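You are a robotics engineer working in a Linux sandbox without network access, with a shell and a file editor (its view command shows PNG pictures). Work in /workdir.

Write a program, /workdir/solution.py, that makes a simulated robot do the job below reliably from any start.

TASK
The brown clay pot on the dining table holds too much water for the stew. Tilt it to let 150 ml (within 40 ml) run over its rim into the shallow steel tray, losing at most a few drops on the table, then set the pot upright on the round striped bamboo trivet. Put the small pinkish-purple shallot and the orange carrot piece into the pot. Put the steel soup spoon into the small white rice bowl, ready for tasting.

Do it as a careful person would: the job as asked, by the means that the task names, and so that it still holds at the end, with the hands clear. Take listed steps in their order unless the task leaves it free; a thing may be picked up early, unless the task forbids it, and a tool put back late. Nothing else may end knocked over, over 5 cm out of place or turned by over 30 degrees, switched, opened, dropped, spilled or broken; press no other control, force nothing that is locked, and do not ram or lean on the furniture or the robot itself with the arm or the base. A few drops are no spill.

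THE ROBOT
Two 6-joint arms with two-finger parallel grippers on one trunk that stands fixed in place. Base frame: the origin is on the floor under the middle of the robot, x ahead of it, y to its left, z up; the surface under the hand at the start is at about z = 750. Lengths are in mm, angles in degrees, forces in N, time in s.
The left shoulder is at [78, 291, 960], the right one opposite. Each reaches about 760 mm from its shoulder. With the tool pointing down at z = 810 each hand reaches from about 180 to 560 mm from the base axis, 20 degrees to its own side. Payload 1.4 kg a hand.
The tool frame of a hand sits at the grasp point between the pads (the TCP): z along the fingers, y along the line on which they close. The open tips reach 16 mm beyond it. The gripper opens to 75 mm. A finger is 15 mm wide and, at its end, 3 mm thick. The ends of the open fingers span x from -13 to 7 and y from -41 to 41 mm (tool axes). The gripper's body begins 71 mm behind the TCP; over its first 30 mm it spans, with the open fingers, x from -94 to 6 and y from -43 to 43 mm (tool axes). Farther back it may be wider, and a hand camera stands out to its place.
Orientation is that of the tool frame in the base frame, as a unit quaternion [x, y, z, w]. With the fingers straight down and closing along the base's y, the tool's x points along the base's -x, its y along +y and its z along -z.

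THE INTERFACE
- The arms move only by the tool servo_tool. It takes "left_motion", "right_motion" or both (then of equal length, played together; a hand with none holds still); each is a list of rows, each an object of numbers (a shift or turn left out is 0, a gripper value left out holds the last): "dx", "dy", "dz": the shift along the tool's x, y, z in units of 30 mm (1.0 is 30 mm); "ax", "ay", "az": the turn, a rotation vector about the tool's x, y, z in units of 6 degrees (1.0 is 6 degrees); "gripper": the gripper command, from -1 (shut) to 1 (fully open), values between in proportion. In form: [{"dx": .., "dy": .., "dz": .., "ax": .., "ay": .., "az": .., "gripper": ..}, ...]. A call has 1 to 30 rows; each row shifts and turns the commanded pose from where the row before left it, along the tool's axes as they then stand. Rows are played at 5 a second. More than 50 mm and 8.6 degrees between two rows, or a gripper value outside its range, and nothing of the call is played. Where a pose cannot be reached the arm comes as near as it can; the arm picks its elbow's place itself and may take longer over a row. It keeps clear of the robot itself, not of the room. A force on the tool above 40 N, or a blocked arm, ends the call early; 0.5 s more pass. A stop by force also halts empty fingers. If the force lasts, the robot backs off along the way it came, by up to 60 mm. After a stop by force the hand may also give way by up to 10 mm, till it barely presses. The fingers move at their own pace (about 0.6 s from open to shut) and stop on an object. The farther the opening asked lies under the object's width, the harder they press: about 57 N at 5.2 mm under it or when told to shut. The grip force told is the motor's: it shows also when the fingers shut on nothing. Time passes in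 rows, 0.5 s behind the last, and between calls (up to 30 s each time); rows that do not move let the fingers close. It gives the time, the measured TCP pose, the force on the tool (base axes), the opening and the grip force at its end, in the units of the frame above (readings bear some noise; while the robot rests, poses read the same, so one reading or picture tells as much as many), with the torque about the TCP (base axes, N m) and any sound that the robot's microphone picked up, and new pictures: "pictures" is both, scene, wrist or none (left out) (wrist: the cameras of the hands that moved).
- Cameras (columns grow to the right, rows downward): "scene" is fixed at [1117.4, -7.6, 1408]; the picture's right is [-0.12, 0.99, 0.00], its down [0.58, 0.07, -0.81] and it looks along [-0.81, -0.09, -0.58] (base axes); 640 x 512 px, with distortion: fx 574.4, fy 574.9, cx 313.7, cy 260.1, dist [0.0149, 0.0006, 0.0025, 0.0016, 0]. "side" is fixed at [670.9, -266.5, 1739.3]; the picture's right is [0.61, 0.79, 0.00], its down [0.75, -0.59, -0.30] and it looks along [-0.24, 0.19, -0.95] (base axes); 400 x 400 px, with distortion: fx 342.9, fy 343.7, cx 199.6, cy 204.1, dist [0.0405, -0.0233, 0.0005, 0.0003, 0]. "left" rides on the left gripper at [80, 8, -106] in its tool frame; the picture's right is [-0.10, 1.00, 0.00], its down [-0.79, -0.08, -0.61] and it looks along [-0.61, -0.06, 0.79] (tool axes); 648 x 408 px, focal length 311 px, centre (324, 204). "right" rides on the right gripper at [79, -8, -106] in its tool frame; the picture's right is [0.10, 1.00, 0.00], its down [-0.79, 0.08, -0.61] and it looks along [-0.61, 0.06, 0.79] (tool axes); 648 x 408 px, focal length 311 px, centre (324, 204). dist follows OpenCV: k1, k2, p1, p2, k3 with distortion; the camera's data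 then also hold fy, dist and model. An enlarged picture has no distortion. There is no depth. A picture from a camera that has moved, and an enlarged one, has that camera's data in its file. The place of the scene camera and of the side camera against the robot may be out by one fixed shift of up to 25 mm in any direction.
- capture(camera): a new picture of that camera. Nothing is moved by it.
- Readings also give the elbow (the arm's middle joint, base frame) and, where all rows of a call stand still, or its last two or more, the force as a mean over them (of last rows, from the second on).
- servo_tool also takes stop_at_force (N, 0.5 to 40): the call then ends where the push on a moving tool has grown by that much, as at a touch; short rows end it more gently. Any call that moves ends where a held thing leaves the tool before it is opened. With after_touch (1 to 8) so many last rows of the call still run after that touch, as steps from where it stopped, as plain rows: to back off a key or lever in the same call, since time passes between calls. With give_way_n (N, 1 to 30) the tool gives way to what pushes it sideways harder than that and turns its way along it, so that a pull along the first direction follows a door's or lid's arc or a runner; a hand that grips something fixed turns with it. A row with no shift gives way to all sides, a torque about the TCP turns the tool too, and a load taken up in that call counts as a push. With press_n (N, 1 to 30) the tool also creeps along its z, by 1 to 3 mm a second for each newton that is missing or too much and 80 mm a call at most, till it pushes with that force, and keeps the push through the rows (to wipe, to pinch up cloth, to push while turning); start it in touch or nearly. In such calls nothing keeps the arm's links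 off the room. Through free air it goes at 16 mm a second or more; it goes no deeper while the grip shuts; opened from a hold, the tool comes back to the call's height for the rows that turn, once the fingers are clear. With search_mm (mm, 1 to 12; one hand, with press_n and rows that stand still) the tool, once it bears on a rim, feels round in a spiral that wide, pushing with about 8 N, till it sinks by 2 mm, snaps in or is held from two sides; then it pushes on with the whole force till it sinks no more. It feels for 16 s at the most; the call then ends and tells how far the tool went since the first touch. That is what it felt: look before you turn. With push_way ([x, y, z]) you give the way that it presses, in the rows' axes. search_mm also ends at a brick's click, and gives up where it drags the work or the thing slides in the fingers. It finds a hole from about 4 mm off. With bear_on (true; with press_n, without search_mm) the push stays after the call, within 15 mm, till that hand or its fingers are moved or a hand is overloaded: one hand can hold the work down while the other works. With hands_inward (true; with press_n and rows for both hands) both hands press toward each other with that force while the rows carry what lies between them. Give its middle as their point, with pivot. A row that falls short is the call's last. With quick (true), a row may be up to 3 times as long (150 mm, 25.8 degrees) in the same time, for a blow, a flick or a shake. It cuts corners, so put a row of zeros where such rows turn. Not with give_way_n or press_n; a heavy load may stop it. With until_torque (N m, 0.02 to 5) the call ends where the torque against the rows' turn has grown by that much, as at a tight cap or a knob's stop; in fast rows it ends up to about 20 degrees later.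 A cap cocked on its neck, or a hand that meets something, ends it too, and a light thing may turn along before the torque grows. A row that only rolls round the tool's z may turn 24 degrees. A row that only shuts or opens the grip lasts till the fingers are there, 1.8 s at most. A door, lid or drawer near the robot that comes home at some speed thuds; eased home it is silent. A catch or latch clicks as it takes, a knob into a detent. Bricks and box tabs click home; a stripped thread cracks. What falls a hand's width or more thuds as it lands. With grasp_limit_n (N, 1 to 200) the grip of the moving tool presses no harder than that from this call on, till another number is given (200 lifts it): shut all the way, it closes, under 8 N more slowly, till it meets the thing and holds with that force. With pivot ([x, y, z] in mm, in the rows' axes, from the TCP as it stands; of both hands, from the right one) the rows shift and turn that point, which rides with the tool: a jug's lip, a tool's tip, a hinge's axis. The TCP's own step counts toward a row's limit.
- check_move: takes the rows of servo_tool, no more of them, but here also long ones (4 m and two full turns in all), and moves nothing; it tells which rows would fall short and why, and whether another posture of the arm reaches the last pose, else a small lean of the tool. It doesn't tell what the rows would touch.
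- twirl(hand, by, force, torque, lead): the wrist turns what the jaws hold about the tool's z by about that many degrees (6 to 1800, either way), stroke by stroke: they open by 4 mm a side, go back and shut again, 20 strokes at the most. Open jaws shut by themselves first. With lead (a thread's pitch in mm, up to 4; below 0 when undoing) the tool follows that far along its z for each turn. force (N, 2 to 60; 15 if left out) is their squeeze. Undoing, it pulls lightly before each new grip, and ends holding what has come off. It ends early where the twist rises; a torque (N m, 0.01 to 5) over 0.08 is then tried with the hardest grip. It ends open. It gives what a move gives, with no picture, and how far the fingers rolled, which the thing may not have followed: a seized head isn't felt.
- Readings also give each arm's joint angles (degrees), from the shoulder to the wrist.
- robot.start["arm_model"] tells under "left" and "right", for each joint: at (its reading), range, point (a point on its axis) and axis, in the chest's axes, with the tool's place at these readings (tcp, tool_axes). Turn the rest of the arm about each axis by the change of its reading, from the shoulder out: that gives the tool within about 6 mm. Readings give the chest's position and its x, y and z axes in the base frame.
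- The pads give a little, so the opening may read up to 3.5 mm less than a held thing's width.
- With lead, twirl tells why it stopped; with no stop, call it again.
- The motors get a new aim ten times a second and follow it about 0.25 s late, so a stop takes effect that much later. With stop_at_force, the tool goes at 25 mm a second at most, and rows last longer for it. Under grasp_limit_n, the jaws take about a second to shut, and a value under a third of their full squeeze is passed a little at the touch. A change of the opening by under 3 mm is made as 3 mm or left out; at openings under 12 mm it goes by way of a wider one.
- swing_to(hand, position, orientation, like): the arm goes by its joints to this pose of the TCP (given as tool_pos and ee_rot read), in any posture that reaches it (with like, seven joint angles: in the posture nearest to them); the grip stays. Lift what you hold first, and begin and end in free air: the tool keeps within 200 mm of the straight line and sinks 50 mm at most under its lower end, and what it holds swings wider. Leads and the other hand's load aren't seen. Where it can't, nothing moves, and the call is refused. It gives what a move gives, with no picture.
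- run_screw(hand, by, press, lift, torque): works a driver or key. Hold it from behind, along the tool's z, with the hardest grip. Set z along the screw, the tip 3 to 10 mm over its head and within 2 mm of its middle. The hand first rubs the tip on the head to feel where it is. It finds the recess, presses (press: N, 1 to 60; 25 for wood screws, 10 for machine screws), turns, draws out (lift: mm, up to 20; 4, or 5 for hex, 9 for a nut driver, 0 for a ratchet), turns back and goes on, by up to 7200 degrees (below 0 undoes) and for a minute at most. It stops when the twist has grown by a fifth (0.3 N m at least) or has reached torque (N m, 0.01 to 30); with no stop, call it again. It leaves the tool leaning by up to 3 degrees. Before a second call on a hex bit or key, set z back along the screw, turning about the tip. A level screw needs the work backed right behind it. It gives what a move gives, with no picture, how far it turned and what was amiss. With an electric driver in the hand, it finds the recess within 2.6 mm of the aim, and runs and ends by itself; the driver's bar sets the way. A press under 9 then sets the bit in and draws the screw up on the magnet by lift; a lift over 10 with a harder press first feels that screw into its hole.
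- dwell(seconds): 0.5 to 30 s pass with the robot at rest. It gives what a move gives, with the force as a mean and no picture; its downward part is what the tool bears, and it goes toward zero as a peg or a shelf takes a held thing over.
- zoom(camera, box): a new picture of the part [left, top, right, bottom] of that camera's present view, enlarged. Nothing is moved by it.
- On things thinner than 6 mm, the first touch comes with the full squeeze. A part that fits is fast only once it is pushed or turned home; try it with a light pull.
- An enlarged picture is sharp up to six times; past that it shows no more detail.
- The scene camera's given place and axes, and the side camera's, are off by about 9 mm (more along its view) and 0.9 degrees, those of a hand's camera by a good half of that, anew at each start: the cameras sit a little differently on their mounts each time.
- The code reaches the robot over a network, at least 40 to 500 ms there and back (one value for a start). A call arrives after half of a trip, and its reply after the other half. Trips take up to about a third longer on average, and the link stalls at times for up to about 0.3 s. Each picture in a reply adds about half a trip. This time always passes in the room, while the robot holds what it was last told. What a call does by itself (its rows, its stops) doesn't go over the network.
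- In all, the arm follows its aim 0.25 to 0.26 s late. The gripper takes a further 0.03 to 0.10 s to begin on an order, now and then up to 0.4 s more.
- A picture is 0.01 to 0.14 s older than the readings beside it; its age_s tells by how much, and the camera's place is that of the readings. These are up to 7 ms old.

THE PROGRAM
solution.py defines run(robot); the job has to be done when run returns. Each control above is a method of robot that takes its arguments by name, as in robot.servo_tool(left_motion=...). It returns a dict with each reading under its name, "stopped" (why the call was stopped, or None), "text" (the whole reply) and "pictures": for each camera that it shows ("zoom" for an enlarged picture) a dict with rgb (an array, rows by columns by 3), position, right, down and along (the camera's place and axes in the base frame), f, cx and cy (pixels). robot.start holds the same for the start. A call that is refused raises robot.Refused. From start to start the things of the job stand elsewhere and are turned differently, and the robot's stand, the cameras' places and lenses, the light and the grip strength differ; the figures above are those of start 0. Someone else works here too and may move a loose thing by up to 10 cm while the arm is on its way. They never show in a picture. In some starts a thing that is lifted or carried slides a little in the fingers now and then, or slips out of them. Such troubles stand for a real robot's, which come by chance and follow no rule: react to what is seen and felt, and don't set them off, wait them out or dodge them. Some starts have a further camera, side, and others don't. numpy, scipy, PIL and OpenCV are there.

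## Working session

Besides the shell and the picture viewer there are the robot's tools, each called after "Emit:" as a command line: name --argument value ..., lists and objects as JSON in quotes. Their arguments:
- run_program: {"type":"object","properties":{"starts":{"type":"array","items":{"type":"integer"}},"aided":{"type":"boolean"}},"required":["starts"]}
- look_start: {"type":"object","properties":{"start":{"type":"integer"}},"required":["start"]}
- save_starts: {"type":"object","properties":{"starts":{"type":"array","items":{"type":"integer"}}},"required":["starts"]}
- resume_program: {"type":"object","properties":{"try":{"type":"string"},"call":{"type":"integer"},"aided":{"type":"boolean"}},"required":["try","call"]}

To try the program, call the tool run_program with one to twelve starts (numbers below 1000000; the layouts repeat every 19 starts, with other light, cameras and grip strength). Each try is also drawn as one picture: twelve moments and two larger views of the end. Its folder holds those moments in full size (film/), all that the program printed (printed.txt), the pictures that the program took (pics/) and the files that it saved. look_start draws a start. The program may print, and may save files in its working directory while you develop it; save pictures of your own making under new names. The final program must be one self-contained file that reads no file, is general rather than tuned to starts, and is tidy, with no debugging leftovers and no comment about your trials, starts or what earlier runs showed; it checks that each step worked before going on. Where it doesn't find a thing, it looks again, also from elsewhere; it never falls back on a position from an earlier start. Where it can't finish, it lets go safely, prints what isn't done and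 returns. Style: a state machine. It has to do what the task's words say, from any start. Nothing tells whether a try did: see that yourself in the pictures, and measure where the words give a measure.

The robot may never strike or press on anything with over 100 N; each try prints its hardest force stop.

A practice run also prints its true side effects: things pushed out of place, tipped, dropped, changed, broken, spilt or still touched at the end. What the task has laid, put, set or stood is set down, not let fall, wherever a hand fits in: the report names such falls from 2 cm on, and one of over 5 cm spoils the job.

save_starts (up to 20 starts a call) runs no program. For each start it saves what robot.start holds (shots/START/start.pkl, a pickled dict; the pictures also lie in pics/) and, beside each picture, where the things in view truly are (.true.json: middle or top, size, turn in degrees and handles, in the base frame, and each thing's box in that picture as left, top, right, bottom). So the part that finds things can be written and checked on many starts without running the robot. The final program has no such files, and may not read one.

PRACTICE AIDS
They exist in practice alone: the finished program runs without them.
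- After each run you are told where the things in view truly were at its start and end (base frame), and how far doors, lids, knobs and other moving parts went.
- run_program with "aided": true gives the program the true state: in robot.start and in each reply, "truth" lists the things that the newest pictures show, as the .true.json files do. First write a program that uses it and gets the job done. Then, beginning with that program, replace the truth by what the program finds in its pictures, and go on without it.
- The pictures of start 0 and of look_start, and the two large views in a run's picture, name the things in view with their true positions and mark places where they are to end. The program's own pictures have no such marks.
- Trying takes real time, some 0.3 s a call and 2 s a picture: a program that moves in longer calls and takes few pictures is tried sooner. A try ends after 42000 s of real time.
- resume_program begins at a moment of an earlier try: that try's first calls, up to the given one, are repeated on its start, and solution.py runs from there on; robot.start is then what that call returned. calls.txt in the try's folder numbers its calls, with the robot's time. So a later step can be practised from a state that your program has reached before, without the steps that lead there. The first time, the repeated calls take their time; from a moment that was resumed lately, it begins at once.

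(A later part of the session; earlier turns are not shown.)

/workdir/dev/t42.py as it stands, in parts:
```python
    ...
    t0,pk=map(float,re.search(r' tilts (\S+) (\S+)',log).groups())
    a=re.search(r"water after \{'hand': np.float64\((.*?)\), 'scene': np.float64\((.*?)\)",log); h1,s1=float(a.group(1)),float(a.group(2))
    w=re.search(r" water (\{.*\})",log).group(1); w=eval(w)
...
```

Emit:
run_program --starts '[543,562,514,529,503,504,506,507,508,509,511,512]'

```text
start 543: the program ran to its end; ended at 150 s after 114 calls; force stops 0; side effects: none; picture: runs/022_start543/film.png
truly, at the start (base frame, mm): clay pot middle [562.0, -10.0, 780.0], turned -83.0 degrees; steel tray middle [495.0, -311.0, 759.0], turned -21.0 degrees; bamboo trivet middle [375.0, 226.0, 754.0], turned -1.0 degrees; shallot middle [566.0, 220.0, 778.0], turned 79.0 degrees; carrot piece middle [570.0, 179.0, 775.0], turned 90.0 degrees; soup spoon middle [361.0, 41.0, 754.0], turned -6.0 degrees; rice bowl middle [570.0, 190.0, 782.0], turned 90.0 degrees; yellow mango middle [370.0, 400.0, 778.0], turned 160.0 degrees
truly, at the end (base frame, mm): clay pot middle [374.0, 230.0, 788.0], turned -49.0 degrees; steel tray middle [495.0, -311.0, 759.0], turned -21.0 degrees; bamboo trivet middle [375.0, 226.0, 754.0], turned -1.0 degrees; shallot middle [392.0, 234.0, 776.0], turned -11.0 degrees; carrot piece middle [348.0, 222.0, 775.0], turned 19.0 degrees; soup spoon middle [570.0, 168.0, 795.0], turned 99.0 degrees; rice bowl middle [564.0, 190.0, 782.0], turned 80.0 degrees; yellow mango middle [370.0, 400.0, 778.0], turned 160.0 degrees; yellow mango middle [360.0, 680.0, 778.0], turned 100.0 degrees; knotted fruit bag middle [493.0,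 670.0, 790.0], turned 89.0 degrees; dinner plate middle [530.0, 470.0, 760.0], turned 90.0 degrees
About 142 ml have been poured.
The job is done.

start 562: the program ran to its end; ended at 168 s after 117 calls; force stops 0; side effects: none; picture: runs/022_start562/film.png
truly, at the start (base frame, mm): clay pot middle [562.0, -10.0, 780.0], turned -83.0 degrees; steel tray middle [495.0, -311.0, 759.0], turned -21.0 degrees; bamboo trivet middle [375.0, 226.0, 754.0], turned -1.0 degrees; shallot middle [566.0, 220.0, 778.0], turned 79.0 degrees; carrot piece middle [570.0, 179.0, 775.0], turned 90.0 degrees; soup spoon middle [361.0, 41.0, 754.0], turned -6.0 degrees; rice bowl middle [570.0, 190.0, 782.0], turned 90.0 degrees; yellow mango middle [370.0, 400.0, 778.0], turned 160.0 degrees; dinner plate middle [530.0, 470.0, 760.0], turned 90.0 degrees
truly, at the end (base frame, mm): clay pot middle [365.0, 233.0, 788.0], turned -40.0 degrees; steel tray middle [495.0, -311.0, 759.0], turned -21.0 degrees; bamboo trivet middle [375.0, 226.0, 754.0], turned -1.0 degrees; shallot middle [390.0, 229.0, 777.0], turned 5.0 degrees; carrot piece middle [338.0, 237.0, 775.0], turned -2.0 degrees; soup spoon middle [570.0, 169.0, 795.0], turned 99.0 degrees; rice bowl middle [566.0, 194.0, 782.0], turned 85.0 degrees; yellow mango middle [370.0, 400.0, 778.0], turned 160.0 degrees; dinner plate middle [530.0, 470.0, 760.0], turned 90.0 degrees
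About 149 ml have been poured.
The job is done.

start 514: the program ran to its end; ended at 227 s after 142 calls; force stops 0; side effects: none; picture: runs/022_start514/film.png
truly, at the start (base frame, mm): clay pot middle [505.0, 77.0, 780.0], turned -2.0 degrees; steel tray middle [562.0, -172.0, 759.0], turned 24.0 degrees; bamboo trivet middle [302.0, 298.0, 754.0], turned 112.0 degrees; shallot middle [516.0, 320.0, 778.0], turned 79.0 degrees; carrot piece middle [520.0, 279.0, 775.0], turned 90.0 degrees; soup spoon middle [302.0, 60.0, 754.0], turned -37.0 degrees; rice bowl middle [520.0, 290.0, 782.0], turned 90.0 degrees; yellow mango middle [320.0, 500.0, 778.0], turned 160.0 degrees; dinner plate middle [480.0, 570.0, 760.0], turned 90.0 degrees
truly, at the end (base frame, mm): clay pot middle [309.0, 296.0, 788.0], turned 69.0 degrees; steel tray middle [562.0, -172.0, 759.0], turned 24.0 degrees; bamboo trivet middle [302.0, 298.0, 754.0], turned 112.0 degrees; shallot middle [328.0, 305.0, 776.0], turned -2.0 degrees; carrot piece middle [286.0, 285.0, 775.0], turned 29.0 degrees; soup spoon middle [527.0, 320.0, 797.0], turned -108.0 degrees; rice bowl middle [516.0, 289.0, 782.0], turned 82.0 degrees; yellow mango middle [320.0, 500.0, 778.0], turned 160.0 degrees; dinner plate middle [480.0, 570.0, 760.0], turned 90.0 degrees; yellow mango middle [310.0, 780.0, 778.0], turned 100.0 degrees; knotted fruit bag middle [443.0, 770.0, 790.0], turned 89.0 degrees
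About 151 ml have been poured.
The job is done.

start 529: the program ran to its end; ended at 148 s after 113 calls; force stops 0; side effects: none; picture: runs/022_start529/film.png
truly, at the start (base frame, mm): clay pot middle [492.0, 31.0, 780.0], turned -167.0 degrees; steel tray middle [472.0, -264.0, 759.0], turned 76.0 degrees; bamboo trivet middle [380.0, 240.0, 754.0], turned 90.0 degrees; shallot middle [566.0, 270.0, 778.0], turned 79.0 degrees; carrot piece middle [570.0, 229.0, 775.0], turned 90.0 degrees; soup spoon middle [340.0, -20.0, 754.0], turned 90.0 degrees; rice bowl middle [570.0, 240.0, 782.0], turned 90.0 degrees; yellow mango middle [370.0, 450.0, 778.0], turned 160.0 degrees
truly, at the end (base frame, mm): clay pot middle [371.0, 236.0, 788.0], turned -47.0 degrees; steel tray middle [472.0, -264.0, 759.0], turned 76.0 degrees; bamboo trivet middle [380.0, 240.0, 754.0], turned 90.0 degrees; shallot middle [391.0, 247.0, 776.0], turned -5.0 degrees; carrot piece middle [349.0, 222.0, 775.0], turned 40.0 degrees; soup spoon middle [593.0, 240.0, 796.0], turned 179.0 degrees; rice bowl middle [564.0, 240.0, 782.0], turned 78.0 degrees; yellow mango middle [370.0, 450.0, 778.0], turned 160.0 degrees; dinner plate middle [530.0, 520.0, 760.0], turned 90.0 degrees; knotted fruit bag middle [493.0, 720.0, 790.0], turned 89.0 degrees
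About 148 ml have been poured.
The job is done.

start 503: the program ran to its end; ended at 177 s after 144 calls; force stops 0; side effects: none; picture: runs/022_start503/film.png
truly, at the start (base frame, mm): clay pot middle [470.0, 40.0, 780.0], turned 90.0 degrees; steel tray middle [442.0, -235.0, 759.0], turned -21.0 degrees; bamboo trivet middle [300.0, 273.0, 754.0], turned 106.0 degrees; shallot middle [516.0, 270.0, 778.0], turned 79.0 degrees; carrot piece middle [520.0, 229.0, 775.0], turned 90.0 degrees; soup spoon middle [298.0, 53.0, 754.0], turned 56.0 degrees; rice bowl middle [520.0, 240.0, 782.0], turned 90.0 degrees; yellow mango middle [320.0, 450.0, 778.0], turned 160.0 degrees; dinner plate middle [480.0, 520.0, 760.0], turned 90.0 degrees
truly, at the end (base frame, mm): clay pot middle [278.0, 280.0, 788.0], turned 61.0 degrees; steel tray middle [442.0, -235.0, 759.0], turned -21.0 degrees; bamboo trivet middle [301.0, 273.0, 754.0], turned 106.0 degrees; shallot middle [306.0, 277.0, 777.0], turned 12.0 degrees; carrot piece middle [257.0, 285.0, 775.0], turned 8.0 degrees; soup spoon middle [521.0, 214.0, 795.0], turned 97.0 degrees; rice bowl middle [519.0, 240.0, 782.0], turned 88.0 degrees; yellow mango middle [320.0, 450.0, 778.0], turned 160.0 degrees; dinner plate middle [480.0, 520.0, 760.0], turned 90.0 degrees; knotted fruit bag middle [443.0, 720.0, 790.0], turned 89.0 degrees
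About 143 ml have been poured.
Trouble: the fingers have missed the spoon.
The job is done.

start 504: the program ran to its end; ended at 176 s after 114 calls; force stops 0; side effects: none; picture: runs/022_start504/film.png
truly, at the start (base frame, mm): clay pot middle [496.0, 10.0, 780.0], turned 4.0 degrees; steel tray middle [381.0, -204.0, 759.0], turned 10.0 degrees; bamboo trivet middle [301.0, 235.0, 754.0], turned -175.0 degrees; shallot middle [516.0, 270.0, 778.0], turned 79.0 degrees; carrot piece middle [520.0, 229.0, 775.0], turned 90.0 degrees; soup spoon middle [290.0, 46.0, 754.0], turned 41.0 degrees; rice bowl middle [520.0, 240.0, 782.0], turned 90.0 degrees; yellow mango middle [320.0, 450.0, 778.0], turned 160.0 degrees; dinner plate middle [480.0, 520.0, 760.0], turned 90.0 degrees
truly, at the end (base frame, mm): clay pot middle [306.0, 252.0, 788.0], turned 36.0 degrees; steel tray middle [381.0, -204.0, 759.0], turned 10.0 degrees; bamboo trivet middle [301.0, 235.0, 754.0], turned -175.0 degrees; shallot middle [325.0, 257.0, 776.0], turned -3.0 degrees; carrot piece middle [285.0, 246.0, 775.0], turned 19.0 degrees; soup spoon middle [536.0, 221.0, 795.0], turned 130.0 degrees; rice bowl middle [517.0, 240.0, 782.0], turned 85.0 degrees; yellow mango middle [320.0, 450.0, 778.0], turned 160.0 degrees; yellow mango middle [310.0, 730.0, 778.0], turned 100.0 degrees; dinner plate middle [480.0, 520.0, 760.0], turned 90.0 degrees; knotted fruit bag middle [443.0, 720.0, 790.0], turned 89.0 degrees
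About 144 ml have been poured.
The job is done.

start 506: the program ran to its end; ended at 183 s after 122 calls; force stops 0; side effects: none; picture: runs/022_start506/film.png
truly, at the start (base frame, mm): clay pot middle [470.0, 40.0, 780.0], turned 90.0 degrees; steel tray middle [552.0, -275.0, 759.0], turned 44.0 degrees; bamboo trivet middle [330.0, 240.0, 754.0], turned 90.0 degrees; shallot middle [516.0, 270.0, 778.0], turned 79.0 degrees; carrot piece middle [520.0, 229.0, 775.0], turned 90.0 degrees; soup spoon middle [305.0, 59.0, 754.0], turned -23.0 degrees; rice bowl middle [520.0, 240.0, 782.0], turned 90.0 degrees; yellow mango middle [320.0, 450.0, 778.0], turned 160.0 degrees; dinner plate middle [480.0, 520.0, 760.0], turned 90.0 degrees
truly, at the end (base frame, mm): clay pot middle [336.0, 250.0, 788.0], turned 117.0 degrees; steel tray middle [552.0, -275.0, 759.0], turned 44.0 degrees; bamboo trivet middle [330.0, 240.0, 754.0], turned 90.0 degrees; shallot middle [363.0, 252.0, 777.0], turned 3.0 degrees; carrot piece middle [313.0, 248.0, 775.0], turned 9.0 degrees; soup spoon middle [521.0, 216.0, 795.0], turned 99.0 degrees; rice bowl middle [517.0, 239.0, 782.0], turned 82.0 degrees; yellow mango middle [320.0, 450.0, 778.0], turned 160.0 degrees; yellow mango middle [310.0, 730.0, 778.0], turned 100.0 degrees; dinner plate middle [480.0, 520.0, 760.0], turned 90.0 degrees
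About 138 ml have been poured.
The job is done.

start 507: the program ran to its end; ended at 144 s after 114 calls; force stops 0; side effects: none; picture: runs/022_start507/film.png
truly, at the start (base frame, mm): clay pot middle [532.0, 8.0, 780.0], turned 6.0 degrees; steel tray middle [468.0, -238.0, 759.0], turned 80.0 degrees; bamboo trivet middle [302.0, 237.0, 754.0], turned -65.0 degrees; shallot middle [516.0, 270.0, 778.0], turned 79.0 degrees; carrot piece middle [520.0, 229.0, 775.0], turned 90.0 degrees; soup spoon middle [298.0, 10.0, 754.0], turned -61.0 degrees; rice bowl middle [520.0, 240.0, 782.0], turned 90.0 degrees; yellow mango middle [320.0, 450.0, 778.0], turned 160.0 degrees; dinner plate middle [480.0, 520.0, 760.0], turned 90.0 degrees
truly, at the end (base frame, mm): clay pot middle [309.0, 241.0, 788.0], turned 27.0 degrees; steel tray middle [468.0, -238.0, 759.0], turned 80.0 degrees; bamboo trivet middle [302.0, 237.0, 754.0], turned -65.0 degrees; shallot middle [331.0, 249.0, 776.0], turned -9.0 degrees; carrot piece middle [287.0, 231.0, 775.0], turned 28.0 degrees; soup spoon middle [521.0, 217.0, 794.0], turned 97.0 degrees; rice bowl middle [518.0, 240.0, 782.0], turned 85.0 degrees; yellow mango middle [320.0, 450.0, 778.0], turned 160.0 degrees; yellow mango middle [310.0, 730.0, 778.0], turned 100.0 degrees; dinner plate middle [480.0, 520.0, 760.0], turned 90.0 degrees; knotted fruit bag middle [443.0, 720.0, 790.0], turned 89.0 degrees
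About 140 ml have been poured.
The job is done.

start 508: the program ran to its end; ended at 149 s after 115 calls; force stops 0; side effects: none; picture: runs/022_start508/film.png
truly, at the start (base frame, mm): clay pot middle [393.0, 47.0, 780.0], turned -172.0 degrees; steel tray middle [378.0, -233.0, 759.0], turned 12.0 degrees; bamboo trivet middle [266.0, 247.0, 754.0], turned 91.0 degrees; shallot middle [466.0, 270.0, 778.0], turned 79.0 degrees; carrot piece middle [470.0, 229.0, 775.0], turned 90.0 degrees; soup spoon middle [240.0, -20.0, 754.0], turned 90.0 degrees; rice bowl middle [470.0, 240.0, 782.0], turned 90.0 degrees; yellow mango middle [270.0, 450.0, 778.0], turned 160.0 degrees; dinner plate middle [430.0, 520.0, 760.0], turned 90.0 degrees; white basket middle [640.0, 380.0, 778.0], turned 90.0 degrees
truly, at the end (base frame, mm): clay pot middle [269.0, 252.0, 788.0], turned -134.0 degrees; steel tray middle [378.0, -233.0, 759.0], turned 12.0 degrees; bamboo trivet middle [266.0, 247.0, 754.0], turned 91.0 degrees; shallot middle [295.0, 252.0, 777.0], turned 26.0 degrees; carrot piece middle [246.0, 253.0, 775.0], turned 0.0 degrees; soup spoon middle [495.0, 249.0, 796.0], turned -159.0 degrees; rice bowl middle [469.0, 240.0, 782.0], turned 88.0 degrees; yellow mango middle [270.0, 450.0, 778.0], turned 160.0 degrees; dinner plate middle [430.0, 520.0, 760.0], turned 90.0 degrees; yellow mango middle [260.0, 730.0, 778.0], turned 100.0 degrees; knotted fruit bag middle [393.0, 720.0, 790.0], turned 89.0 degrees
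About 123 ml have been poured.
The job is done.

start 509: the program ran to its end; ended at 230 s after 147 calls; force stops 0; side effects: none; picture: runs/022_start509/film.png
truly, at the start (base frame, mm): clay pot middle [531.0, -24.0, 780.0], turned -98.0 degrees; steel tray middle [454.0, -347.0, 759.0], turned -29.0 degrees; bamboo trivet middle [237.0, 135.0, 754.0], turned -170.0 degrees; shallot middle [466.0, 220.0, 778.0], turned 79.0 degrees; carrot piece middle [470.0, 179.0, 775.0], turned 90.0 degrees; soup spoon middle [249.0, -55.0, 754.0], turned -32.0 degrees; rice bowl middle [470.0, 190.0, 782.0], turned 90.0 degrees; yellow mango middle [270.0, 400.0, 778.0], turned 160.0 degrees; dinner plate middle [430.0, 470.0, 760.0], turned 90.0 degrees
truly, at the end (base frame, mm): clay pot middle [248.0, 141.0, 788.0], turned -64.0 degrees; steel tray middle [454.0, -347.0, 759.0], turned -29.0 degrees; bamboo trivet middle [237.0, 135.0, 754.0], turned -170.0 degrees; shallot middle [272.0, 151.0, 777.0], turned 42.0 degrees; carrot piece middle [227.0, 127.0, 775.0], turned 29.0 degrees; soup spoon middle [479.0, 221.0, 797.0], turned -108.0 degrees; rice bowl middle [466.0, 191.0, 782.0], turned 83.0 degrees; yellow mango middle [270.0, 400.0, 778.0], turned 160.0 degrees; yellow mango middle [260.0, 680.0, 778.0], turned 100.0 degrees; knotted fruit bag middle [393.0, 670.0, 790.0], turned 89.0 degrees; dinner plate middle [430.0, 470.0, 760.0], turned 90.0 degrees
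About 138 ml have been poured.
The job is done.

start 511: the program ran to its end; ended at 140 s after 113 calls; force stops 0; side effects: none; picture: runs/022_start511/film.png
truly, at the start (base frame, mm): clay pot middle [477.0, -13.0, 780.0], turned -100.0 degrees; steel tray middle [442.0, -298.0, 759.0], turned -138.0 degrees; bamboo trivet middle [317.0, 218.0, 754.0], turned -172.0 degrees; shallot middle [516.0, 220.0, 778.0], turned 79.0 degrees; carrot piece middle [520.0, 179.0, 775.0], turned 90.0 degrees; soup spoon middle [301.0, 27.0, 754.0], turned -154.0 degrees; rice bowl middle [520.0, 190.0, 782.0], turned 90.0 degrees; yellow mango middle [320.0, 400.0, 778.0], turned 160.0 degrees; dinner plate middle [480.0, 470.0, 760.0], turned 90.0 degrees
truly, at the end (base frame, mm): clay pot middle [323.0, 221.0, 788.0], turned -132.0 degrees; steel tray middle [442.0, -298.0, 759.0], turned -138.0 degrees; bamboo trivet middle [317.0, 218.0, 754.0], turned -172.0 degrees; shallot middle [350.0, 219.0, 777.0], turned 17.0 degrees; carrot piece middle [298.0, 220.0, 775.0], turned 8.0 degrees; soup spoon middle [537.0, 211.0, 795.0], turned -141.0 degrees; rice bowl middle [518.0, 192.0, 782.0], turned 87.0 degrees; yellow mango middle [320.0, 400.0, 778.0], turned 160.0 degrees; yellow mango middle [310.0, 680.0, 778.0], turned 100.0 degrees; knotted fruit bag middle [443.0, 670.0, 790.0], turned 89.0 degrees; dinner plate middle [480.0, 470.0, 760.0], turned 90.0 degrees; baby food flask middle [557.0, 790.0, 882.0], turned 90.0 degrees
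About 116 ml have been poured.
The job is done.

start 512: the program ran to its end; ended at 171 s after 114 calls; force stops 0; side effects: none; picture: runs/022_start512/film.png
truly, at the start (base frame, mm): clay pot middle [470.0, -10.0, 780.0], turned 90.0 degrees; steel tray middle [462.0, -301.0, 759.0], turned -38.0 degrees; bamboo trivet middle [282.0, 158.0, 754.0], turned -96.0 degrees; shallot middle [516.0, 220.0, 778.0], turned 79.0 degrees; carrot piece middle [520.0, 179.0, 775.0], turned 90.0 degrees; soup spoon middle [302.0, 6.0, 754.0], turned -160.0 degrees; rice bowl middle [520.0, 190.0, 782.0], turned 90.0 degrees; yellow mango middle [320.0, 400.0, 778.0], turned 160.0 degrees; dinner plate middle [480.0, 470.0, 760.0], turned 90.0 degrees; white basket middle [690.0, 330.0, 778.0], turned 90.0 degrees
truly, at the end (base frame, mm): clay pot middle [282.0, 160.0, 788.0], turned 78.0 degrees; steel tray middle [462.0, -301.0, 759.0], turned -38.0 degrees; bamboo trivet middle [282.0, 158.0, 754.0], turned -96.0 degrees; shallot middle [308.0, 167.0, 777.0], turned 23.0 degrees; carrot piece middle [260.0, 156.0, 775.0], turned 19.0 degrees; soup spoon middle [536.0, 207.0, 794.0], turned -141.0 degrees; rice bowl middle [518.0, 190.0, 782.0], turned 85.0 degrees; yellow mango middle [320.0, 400.0, 778.0], turned 160.0 degrees; yellow mango middle [310.0, 680.0, 778.0], turned 100.0 degrees; knotted fruit bag middle [443.0, 670.0, 790.0], turned 89.0 degrees; dinner plate middle [480.0, 470.0, 760.0], turned 90.0 degrees; baby food flask middle [556.0, 790.0, 882.0], turned 90.0 degrees
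About 148 ml have been poured.
The job is done.
```

```bash
cd /workdir/dev; grep -H "gap [7-9][0-9] " ../runs/022_*/log.txt | sed 's/short.*miss/miss/' | cut -c9-150; for s in 511 508; do echo == $s; grep -v -e '   \. ' -e truth -e '^left' -e '^ri' ../runs/022_start$s/log.txt | sed -n '/STATE take_pot/,/water after/p' | sed 's/np.float64//g; s/\(\.[0-9][0-9]\)[0-9]*/\1/g' | grep -v zoomed | cut -c1-170; done
```

```text
022_start543/log.txt:24.2 #25 moved right 12 miss [ 1.1  2.5 15.1] q [ 30.  50.  73.  37.  64. -67.] gap 73 1
022_start543/log.txt:26.6 #28 moved right 7 miss [ 4.   5.1 13.4] q [ 30.  46.  77.  36.  65. -66.] gap 75 1
022_start562/log.txt:33.4 #31 moved right 7 miss [ 3.7  4.5 13. ] q [ 30.  45.  80.  31.  62. -63.] gap 75 1
== 511
6.7 #16 STATE take_pot
6.7 #18 pot plan 0.19
14.9 #19 moved right 23 short [ 0.5  0.2 -0.1  0.1  0.3  0.4] miss [-2.3  3.1 -1.8] q [ 23.  50.  59.  52.  73. -40.] gap 7 0
14.9 #20 look pot [476.7  -8.7 813.6] 0.99 0.63
14.9 #20 align right [ 0.  -0.9  3.6] 0.40
14.9 #21 room [-1.2  4.7  1.5] 0.24 0.54
14.9 #21 water {'scene': (482.36), 'side': (476.75), 'hand': (492.18)}
17.7 #22 moved right 9 short [ 0.2 -0.2  0.2 -0.7  0.1  0.1] miss [1.1 2.2 0.8] q [ 26.  61.  56.  44.  73. -37.] gap 6 0
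17.7 #23 at rim [-0.5  0.8  0.6] 0.68
19.3 #24 closed 6.40
19.3 #24 STATE lift_pot
22.1 #25 moved right 11 short [-0.2  0.1 -0.6  0.7 -0.4 -0.4] miss [ 0.1 -0.8  1.6] q [ 25.  61.  49.  51.  71. -37.] gap 42 0
22.1 #25 STATE level_pot
22.1 #26 hold [ -9.7  67.4 -17.4] [-0.5  0.5 -0. ] 0.91 6.40
22.1 #27 room [-0.8  3.6  1.5] 3.48 0.21
22.1 #27 align right [ 2.7 -0.7 -0. ] 2.80
22.1 #27 plumb 1.15 1.67 1.02
24.2 #28 moved right 6 short [-0.2 -0.4  0.1  0.2 -0.8  0.1] miss [-0.6  0.4  3.4] q [ 25.  63.  45.  55.  71. -37.] gap 43 0
24.2 #28 STATE carry_to_tray
24.2 #30 direction 130.00 89.15 0.02
24.2 #30 carry [0 -25.96] -0.06
28.8 #31 moved right 18 short [ 0.   0.2 -0.4  0.5 -0.5  0.4] miss [-0.   2.1  0.1] q [-17.  47.  75.  46.  67. -53.] gap 32 0
28.8 #32 hold [-11.4  70.2 -14.4] [ 0.7 -0.5  0. ] 0.88 6.40
28.8 #33 room [-6.   4.8 -4.6] 3.08 0.45
28.8 #33 align right [-0.7  0.9  0. ] 1.00
28.8 #33 plumb 1.25 0.08 1.15
28.8 #34 confirm tray [ 0.7  0.  -1. ] 0.87
28.8 #34 STATE pour
31.6 #35 moved right 9 short [ 0.1 -1.   0.3  0.1  0.5 -0.4] miss [ 0.  -0.8  6.2] q [-14.  36.  94.  27.  75. -52.] gap 48 0
31.6 #36 hold [-10.5  68.8 -15.9] [-0.3  0.2 -0. ] 0.85 6.40
31.6 #36 align right [-0.9  0.2  0. ] 0.70
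31.6 #36 plumb 11.08 11.78 11.15
34.0 #37 moved right 8 short [ 0.2 -0.7  0.6 -0.6  0.7 -0.2] miss [-0.  -0.6  2.8] q [-13.  33. 100.  21.  77. -52.] gap 48 0
34.0 #38 hold [-10.6  68.6 -16.1] [ 0. -0.  0.] 0.78 6.40
34.0 #38 align right [-0.2  1.6  0. ] 2.70
34.0 #38 plumb 13.49 14.85 13.65
34.0 #39 confirm tray [0.5 0.  0. ] 0.77
34.0 #39 tilts 14.10 30.76
39.1 #40 moved right 21 short [-0.2 -0.1 -0.3  0.  -0.  -0.5] miss [ 1.9 -2.2  2.7] q [-12.  34.  98.  23.  77. -52.] gap 36 0
44.6 #42 moved right 9 short [-0.2 -0.2  0.1  0.  -0.2  0. ] miss [-0.1 -0.9  1.6] q [-16.  45.  78.  43.  69. -53.] gap 28 0
44.6 #42 STATE check_pour
46.1 #44 hold [-11.4  69.7 -15. ] [ 0.4 -0.2  0. ] 0.90 6.40
46.1 #45 room [-7.9  3.8 -5.7] 0.71 0.39
46.1 #45 align right [ 0.8 -1.1 -0. ] 1.40
46.1 #45 plumb 0.94 0.47 0.81
46.1 #45 losses [] 150.00
46.1 #45 STATE stand_pot
46.1 #49 stand 0.05
46.1 #49 carry [0 -4.88] -0.13
53.2 #50 moved right 28 short [ 0.1  0.1 -0.5 -0.1  0.4 -0.5] miss [1.7 2.  2.2] q [58. 57. 56. 44. 97. 22.] gap 57 0
53.2 #51 hold [-10.8  68.8 -15.9] [-0.2  0.1 -0. ] 0.88 6.40
53.2 #52 room [ 3.9 -2.3 -9.9] 2.41 0.56
53.2 #52 align right [-1.  -1.4  9.9] 2.80
53.2 #52 watch [321.5 211.8 807.2] 2.24 {'scene': None, 'hand': 381}
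53.2 #53 confirm trivet [ 1.  -0.6  1. ] 0.81
57.1 #54 moved right 15 short [-0.1  0.3  0.8 -1.3 -0.4  0.3] miss [ 0.1  0.7 -5.8] q [58. 58. 59. 39. 99. 23.] gap 13 0
59.9 #56 moved right 6 short [-0.  -0.3 -0.   0.3  0.4 -0.1] miss [ 0.9 -1.4  2.6] q [60. 45. 66. 44. 99. 25.] gap 7 0
59.9 #56 STATE check_pot
59.9 #57 look pot [325.2 221.2 820.9] 0.97 0.65
59.9 #57 align right [-0.4  0.4  2.9] 0.70
59.9 #58 confirm trivet [-0.3  0.5  0.2] 0.84
59.9 #58 off centre 1.16
59.9 #59 room [6.3 3.3 2.1] 0.48 0.72
59.9 #59 water after {'hand': (383.30), 'scene': (359.86)} [122.49 108.89]
== 508
7.5 #16 STATE take_pot
7.5 #18 pot plan 0.32
16.5 #19 moved right 20 short [-0.2 -0.1  0.4  0.1  0.2 -0.6] miss [-1.1 -3.8 -1.7] q [ 38.  26.  96.  40. 100.  31.] gap 4 0
16.5 #20 look pot [388.3  62.7 822.7] 0.94 0.31
16.5 #20 align right [-2.8 -2.8 12.7] 2.00
18.0 #21 moved right 3 short [ 0.   0.3 -0.7 -0.3  0.4  0.1] miss [4.1 3.  1.5] q [ 45.  23. 100.  38. 102.  37.] gap 4 0
18.0 #22 look pot [391.5  51.9 811.5] 0.94 0.65
18.0 #22 align right [-0.3 -0.1  1.5] 0.70
18.0 #23 room [ 26.  -31.5   0.6] 0.14 0.93
18.0 #23 water {'scene': (485.45), 'side': (498.16), 'hand': (492.86)}
21.1 #24 moved right 10 short [ 0.1  0.1 -0.2  0.  -0.1  0.2] miss [ 0.1  1.5 -0. ] q [ 42.  35. 100.  24. 101.  35.] gap 4 0
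21.1 #25 at rim [ 0.9 -1.8  0.1] 0.71
22.8 #26 closed 3.10
22.8 #26 STATE lift_pot
25.8 #27 moved right 12 short [-0.1 -1.2 -0.7  0.2 -0.  -0.3] miss [ 5.1  3.8 11.1] q [ 42.  33. 101.  26.  99.  34.] gap 56 1
25.8 #27 STATE level_pot
25.8 #28 hold [-14.5  70.2  -9.5] [-3.3 -1.   0. ] 1.00 2.80
25.8 #29 room [-2.7  0.5 -2.2] 2.43 0.69
25.8 #29 align right [-0.4 -0.7  2.2] 0.30
25.8 #29 watch [390.7  44.4 789. ] 2.38 {'scene': 498, 'hand': 535}
28.3 #30 moved right 7 short [-0.3 -1.3 -0.4 -0.  -0.8 -0.2] miss [ 3.9  3.3 10.3] q [ 42.  30. 101.  28.  99.  34.] gap 55 1
28.3 #30 STATE carry_to_tray
28.3 #32 direction 100.00 88.26 -0.05
28.3 #32 carry [0 3.25] -0.07
33.1 #33 moved right 18 short [ 0.   0.3  0.2  0.4 -0.6  0.1] miss [-2.8  2.9 -2.5] q [-17.  13. 125.  21.  79. -24.] gap 33 0
33.1 #34 hold [-13.6  69.4 -10.4] [-0.4  0.2 -0. ] 0.96 2.80
33.1 #35 room [-0.8  4.2  3.3] 1.56 0.85
33.1 #35 align right [ 0.7  0.3 -3.3] 0.70
33.1 #35 watch [ 387.8 -309.6  816.3] 1.54 {'scene': 506, 'hand': 520}
33.1 #36 confirm tray [ 0.6  0.1 -2.8] 0.96
33.1 #36 STATE pour
36.0 #37 moved right 8 short [ 0.2  0.1 -0.3  0.9  0.4  0. ] miss [-2.2  0.1 -0.1] q [ -8.   9. 130.  15.  92. -19.] gap 40 0
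36.0 #38 hold [-14.   69.6 -10.1] [ 0.1 -0.1  0. ] 0.85 2.80
36.0 #38 align right [-0.7 -1.4  0. ] 2.30
36.0 #38 plumb 13.25 12.07 13.10
38.5 #39 moved right 8 short [ 0.1  0.   0.3  0.1  0.6 -0.3] miss [-2.4 -0.8 -1.1] q [ -6.   8. 131.  14.  94. -17.] gap 41 0
38.5 #40 hold [-14.   69.5 -10.2] [0. 0. 0.] 0.85 2.80
38.5 #40 align right [0.4 1.4 0. ] 2.20
38.5 #40 plumb 13.97 15.22 14.13
38.5 #41 confirm tray [-0.1 -0.  -3. ] 0.97
38.5 #41 tilts 14.55 30.64
43.8 #42 moved right 21 short [ 0.3  0.4 -0.4  0.4  0.6  0.1] miss [ 0.5  0.3 -0.1] q [ -7.   8. 131.  14.  94. -18.] gap 35 0
49.3 #44 moved right 9 short [-0.   0.3 -0.5  0.7 -0.4 -0.1] miss [0.2 1.  0.4] q [-16.  13. 125.  20.  79. -23.] gap 30 0
49.3 #44 STATE check_pour
50.9 #46 hold [-14.   69.7 -10.1] [0.1 0.  0. ] 1.00 2.80
50.9 #47 room [-0.7  4.1  1.8] 0.68 0.85
50.9 #47 align right [ 0.1 -0.1 -1.8] 0.10
50.9 #47 watch [ 386.8 -305.6  812.3] 0.63 {'scene': 347, 'hand': 360}
50.9 #47 losses [158.44 160.33] 150.00
50.9 #47 STATE stand_pot
50.9 #51 stand -0.37
50.9 #51 carry [0 40.14] -0.13
58.2 #52 moved right 27 short [ 0.2 -0.   0.8  0.   0.1 -0. ] miss [-3.1 -2.4 -3.8] q [64. 64. 40. 51. 92. 16.] gap 55 0
58.2 #53 hold [-13.7  68.9 -10.8] [-0.3 -0.  -0. ] 1.00 2.80
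58.2 #54 room [-2.1  6.  -7.2] 0.12 0.55
58.2 #54 align right [-0.1 -0.5  0. ] 0.20
58.2 #54 plumb 0.42 0.78 0.44
58.2 #55 confirm trivet [ 0.9 -0.5 -0. ] 0.87
62.5 #56 moved right 15 short [ 0.   0.7  0.  -0.6  0.1  0.1] miss [ 0.1  0.3 -6.2] q [64. 64. 46. 46. 91. 16.] gap 14 0
65.3 #58 moved right 6 short [-0.1 -0.2 -0.2 -0.1  0.3  0. ] miss [2.1 0.8 3.1] q [65. 52. 51. 53. 91. 17.] gap 8 0
65.3 #58 STATE check_pot
65.3 #59 look pot [267.  250.  821.8] 0.99 0.65
65.3 #59 align right [0.  0.4 3.8] 0.90
65.3 #60 confirm trivet [0.6 0.1 0.6] 0.79
65.3 #60 off centre 2.04
65.3 #61 room [2.5 3.8 1.7] 0.33 0.67
65.3 #61 water after {'hand': (377.68), 'scene': (354.93)} [130.52 115.18]
```

```bash
cd /workdir/dev; for s in 503 504; do echo == $s; grep -v -e '   \. ' -e truth -e '^left' -e '^ri' ../runs/022_start$s/log.txt | sed 's/np.float64//g; s/\(\.[0-9][0-9]\)[0-9]*/\1/g' | awk '/STATE take_pot/{a=1} /STATE lift_pot/{a=0} /STATE stand_pot/{a=1} /STATE spot_food/{exit} a||/trivet/' | cut -c1-170; done
```

```text
== 503
6.8 #12 zoomed scene trivet [251.5 289.3 746. ] 0.00 0.67 1.05
6.8 #16 STATE take_pot
6.8 #18 zoomed scene pot [436.5  51.7 810. ] 0.00 0.76 1.00
6.8 #18 pot plan -0.68
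15.8 #19 moved right 25 short [-0.1 -0.2  0.3 -0.1  0.2 -0.2] miss [ 0.6 -2.  -0.1] q [ 30.  47.  65.  45.  69. -40.] gap 5 0
15.8 #20 look pot [468.5  41.7 814. ] 0.92 0.53
15.8 #20 align right [ 0.2 -1.8  4. ] 0.70
17.0 #21 moved right 2 short [ 0.2  0.4 -0.7  0.2  0.1 -0.1] miss [ 0.9  1.8 -0.4] q [ 27.  53.  55.  51.  66. -43.] gap 5 0
17.0 #22 look pot [472.7  36.8 809.8] 0.96 0.67
17.0 #22 align right [-0.  -0.1 -0.2] 0.10
17.0 #23 room [-33.9  14.8   1.9] 0.15 0.81
17.0 #23 water {'scene': (487.96), 'side': (444.23), 'hand': (494.61)}
19.8 #24 moved right 9 short [-0.   0.2 -0.5  0.3  0.4 -0. ] miss [ 1.6 -0.8  0.5] q [ 30.  66.  48.  44.  67. -40.] gap 5 0
19.8 #25 at rim [0.6 2.4 0.3] 0.61
21.6 #26 closed 7.00
49.2 #47 STATE stand_pot
49.2 #49 zoomed scene rice bowl [517.2 237.3 808.7] -0.00 0.59 1.00
49.2 #51 zoomed scene trivet [285.7 274.4 746.1] 0.00 0.66 1.05
49.2 #51 stand -0.02
49.2 #51 carry [0 54.31] -0.20
54.0 #52 moved right 16 short [-0.3  0.1 -0.6  0.2 -0.  -0.1] miss [3.8 0.5 2.4] q [ 36.  18. 125.   9.  97.  14.] gap 53 0
57.9 #53 moved right 17 short [ 0.2 -0.1 -1.2 -0.9 -0.   0.5] miss [1.5 9.6 8.6] q [63. 64. 46. 43. 97. 15.] gap 58 1
57.9 #54 hold [ -9.5  69.9 -15. ] [ 0.   0.2 -0. ] 0.76 7.00
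57.9 #55 room [ 4.2 -3.4 -7.7] 3.44 0.48
57.9 #55 align right [ 0.1 -4.6 -0. ] 13.20
57.9 #55 plumb 6.89 2.46 6.56
57.9 #56 confirm trivet [11.3 -3.7 -0.8] 0.44
57.9 #57 confirm trivet [ 3.4 -2.5 -0.1] 0.39
57.9 #59 carry [0 -54.41] -0.35
65.1 #60 moved right 28 short [ 0.3  0.1  0.3 -0.  -0.1  0.2] miss [-1.7  3.  -2. ] q [-17.  13. 131.   1.  83.  -6.] gap 52 0
65.1 #61 hold [-12.4  72.2 -11.9] [ 0.  -0.6  0. ] 0.69 7.00
65.1 #62 room [-4.1 -6.9  9. ] 4.71 0.84
65.1 #62 align right [ 3.7  0.8 -9. ] 21.80
65.1 #62 watch [ 432.5 -318.3  818.3] 4.02 {'scene': 331, 'hand': 321}
65.1 #64 zoomed scene trivet [285.5 274.4 746. ] 0.00 0.66 1.05
65.1 #64 stand -0.08
65.1 #64 carry [0 52.35] -0.10
69.6 #65 moved right 16 short [-0.3 -0.1  0.5  0.3  0.2 -0.5] miss [-1.6 -4.8 -1.9] q [ 35.  16. 127.   5.  96.  16.] gap 57 0
73.7 #66 moved right 17 short [ 0.   0.  -1.6 -0.7 -0.4  0.3] miss [3.2 9.6 9.5] q [64. 63. 49. 41. 98. 17.] gap 61 1
73.7 #67 hold [ -9.4  68.9 -15.6] [-0.4  0.5 -0. ] 0.74 7.00
73.7 #68 room [ 4.   1.5 -8.3] 2.72 0.52
73.7 #68 align right [ 2.1 -0.8  0. ] 3.50
73.7 #68 plumb 4.00 2.91 3.88
73.7 #69 confirm trivet [ 7.  -2.3 -3.7] 0.48
73.7 #70 confirm trivet [13.5 -7.9 -0.2] 0.30
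78.2 #73 moved right 15 short [ 0.   1.1  0.5 -1.1 -0.1 -0. ] miss [ -1.   -0.7 -11.9] q [63. 63. 52. 35. 95. 18.] gap 12 0
81.0 #75 moved right 6 short [-0.1  0.3  0.5  1.5  0.2 -0.5] miss [-1.9 -8.4 -7.6] q [65. 46. 66. 35. 96. 20.] gap 6 0
81.0 #75 STATE check_pot
81.0 #76 look pot [286.3 278.6 823.2] 0.92 0.71
81.0 #76 align right [-1.2  1.5  5.2] 5.80
81.0 #77 confirm trivet [ 5.8 -0.5 -4.8] 0.42
81.0 #78 confirm trivet [13.9 -7.5 -0.4] 0.48
81.0 #80 off centre 7.62
81.0 #81 room [ 1.  -2.5  0.9] 0.13 0.99
81.0 #81 water after {'hand': (357.16), 'scene': (339.18)} [148.78 137.44]
== 504
5.8 #12 zoomed scene trivet [299.1 255.3 758.1] 0.00 0.71 1.09
5.8 #16 STATE take_pot
5.8 #18 zoomed scene pot [488.6  29.5 810.4] 0.00 0.77 1.00
5.8 #18 pot plan 0.16
19.9 #19 moved right 23 short [ 0.  -0.1  0.1  0.1 -0.2 -0.2] miss [-1.  -0.1  0.1] q [ 35.  35.  84.  39. 103.  30.] gap 3 0
19.9 #20 look pot [497.7  19.  818.7] 0.95 0.48
19.9 #20 align right [-2.8 -0.1  8.7] 1.50
19.9 #21 room [-5.8 17.2  1. ] 0.28 0.92
19.9 #21 water {'scene': (479.71), 'side': None, 'hand': (489.86)}
23.9 #22 moved right 11 short [ 0.1  0.3 -0.4 -0.   0.2  0.4] miss [ 1.   1.7 -0.4] q [ 31.  45.  85.  25. 103.  25.] gap 5 0
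23.9 #23 at rim [ 1.1 -1.2  0.2] 0.76
26.1 #24 closed 2.80
58.1 #45 STATE stand_pot
58.1 #47 zoomed scene rice bowl [520.1 242.9 811.2] -0.00 0.86 1.00
58.1 #49 zoomed scene trivet [305.2 238.1 758.4] 0.00 0.70 1.06
58.1 #49 stand 0.01
58.1 #49 carry [0 28.99] -0.09
67.2 #50 moved right 26 short [-0.  -0.5 -1.2 -0.2 -0.9  0.2] miss [ 1.2  7.5 11.1] q [60. 60. 48. 47. 99. 22.] gap 57 1
67.2 #51 hold [-2.  67.2  0.9] [-1.  -0.2 -0. ] 0.95 2.80
67.2 #52 room [18.8 -1.8  6.4] 4.12 0.52
67.2 #52 align right [ 0.4 -2.9  0. ] 6.60
67.2 #52 plumb 5.72 2.79 5.45
67.2 #53 confirm trivet [-0.9  0.9  0.2] 0.54
72.4 #54 moved right 15 short [-0.2  0.7  0.5 -0.1  0.1 -0. ] miss [-0.1 -4.4 -9.3] q [61. 58. 55. 37. 96. 23.] gap 9 0
75.5 #56 moved right 6 short [-0.1 -0.1  1.5 -0.4  0.8 -0.3] miss [ 0.8 -5.8 -7.5] q [62. 44. 61. 43. 95. 25.] gap 7 0
75.5 #56 STATE check_pot
75.5 #57 look pot [304.8 243.5 819. ] 0.93 0.71
75.5 #57 align right [-0.2  2.3  1. ] 6.40
75.5 #58 confirm trivet [ 0.6 -1.2  1.3] 0.88
75.5 #58 off centre 14.65
75.5 #59 room [10.   5.3  1.5] 0.19 0.78
75.5 #59 water after {'hand': (344.71), 'scene': (335.95)} [143.76 145.14]
```

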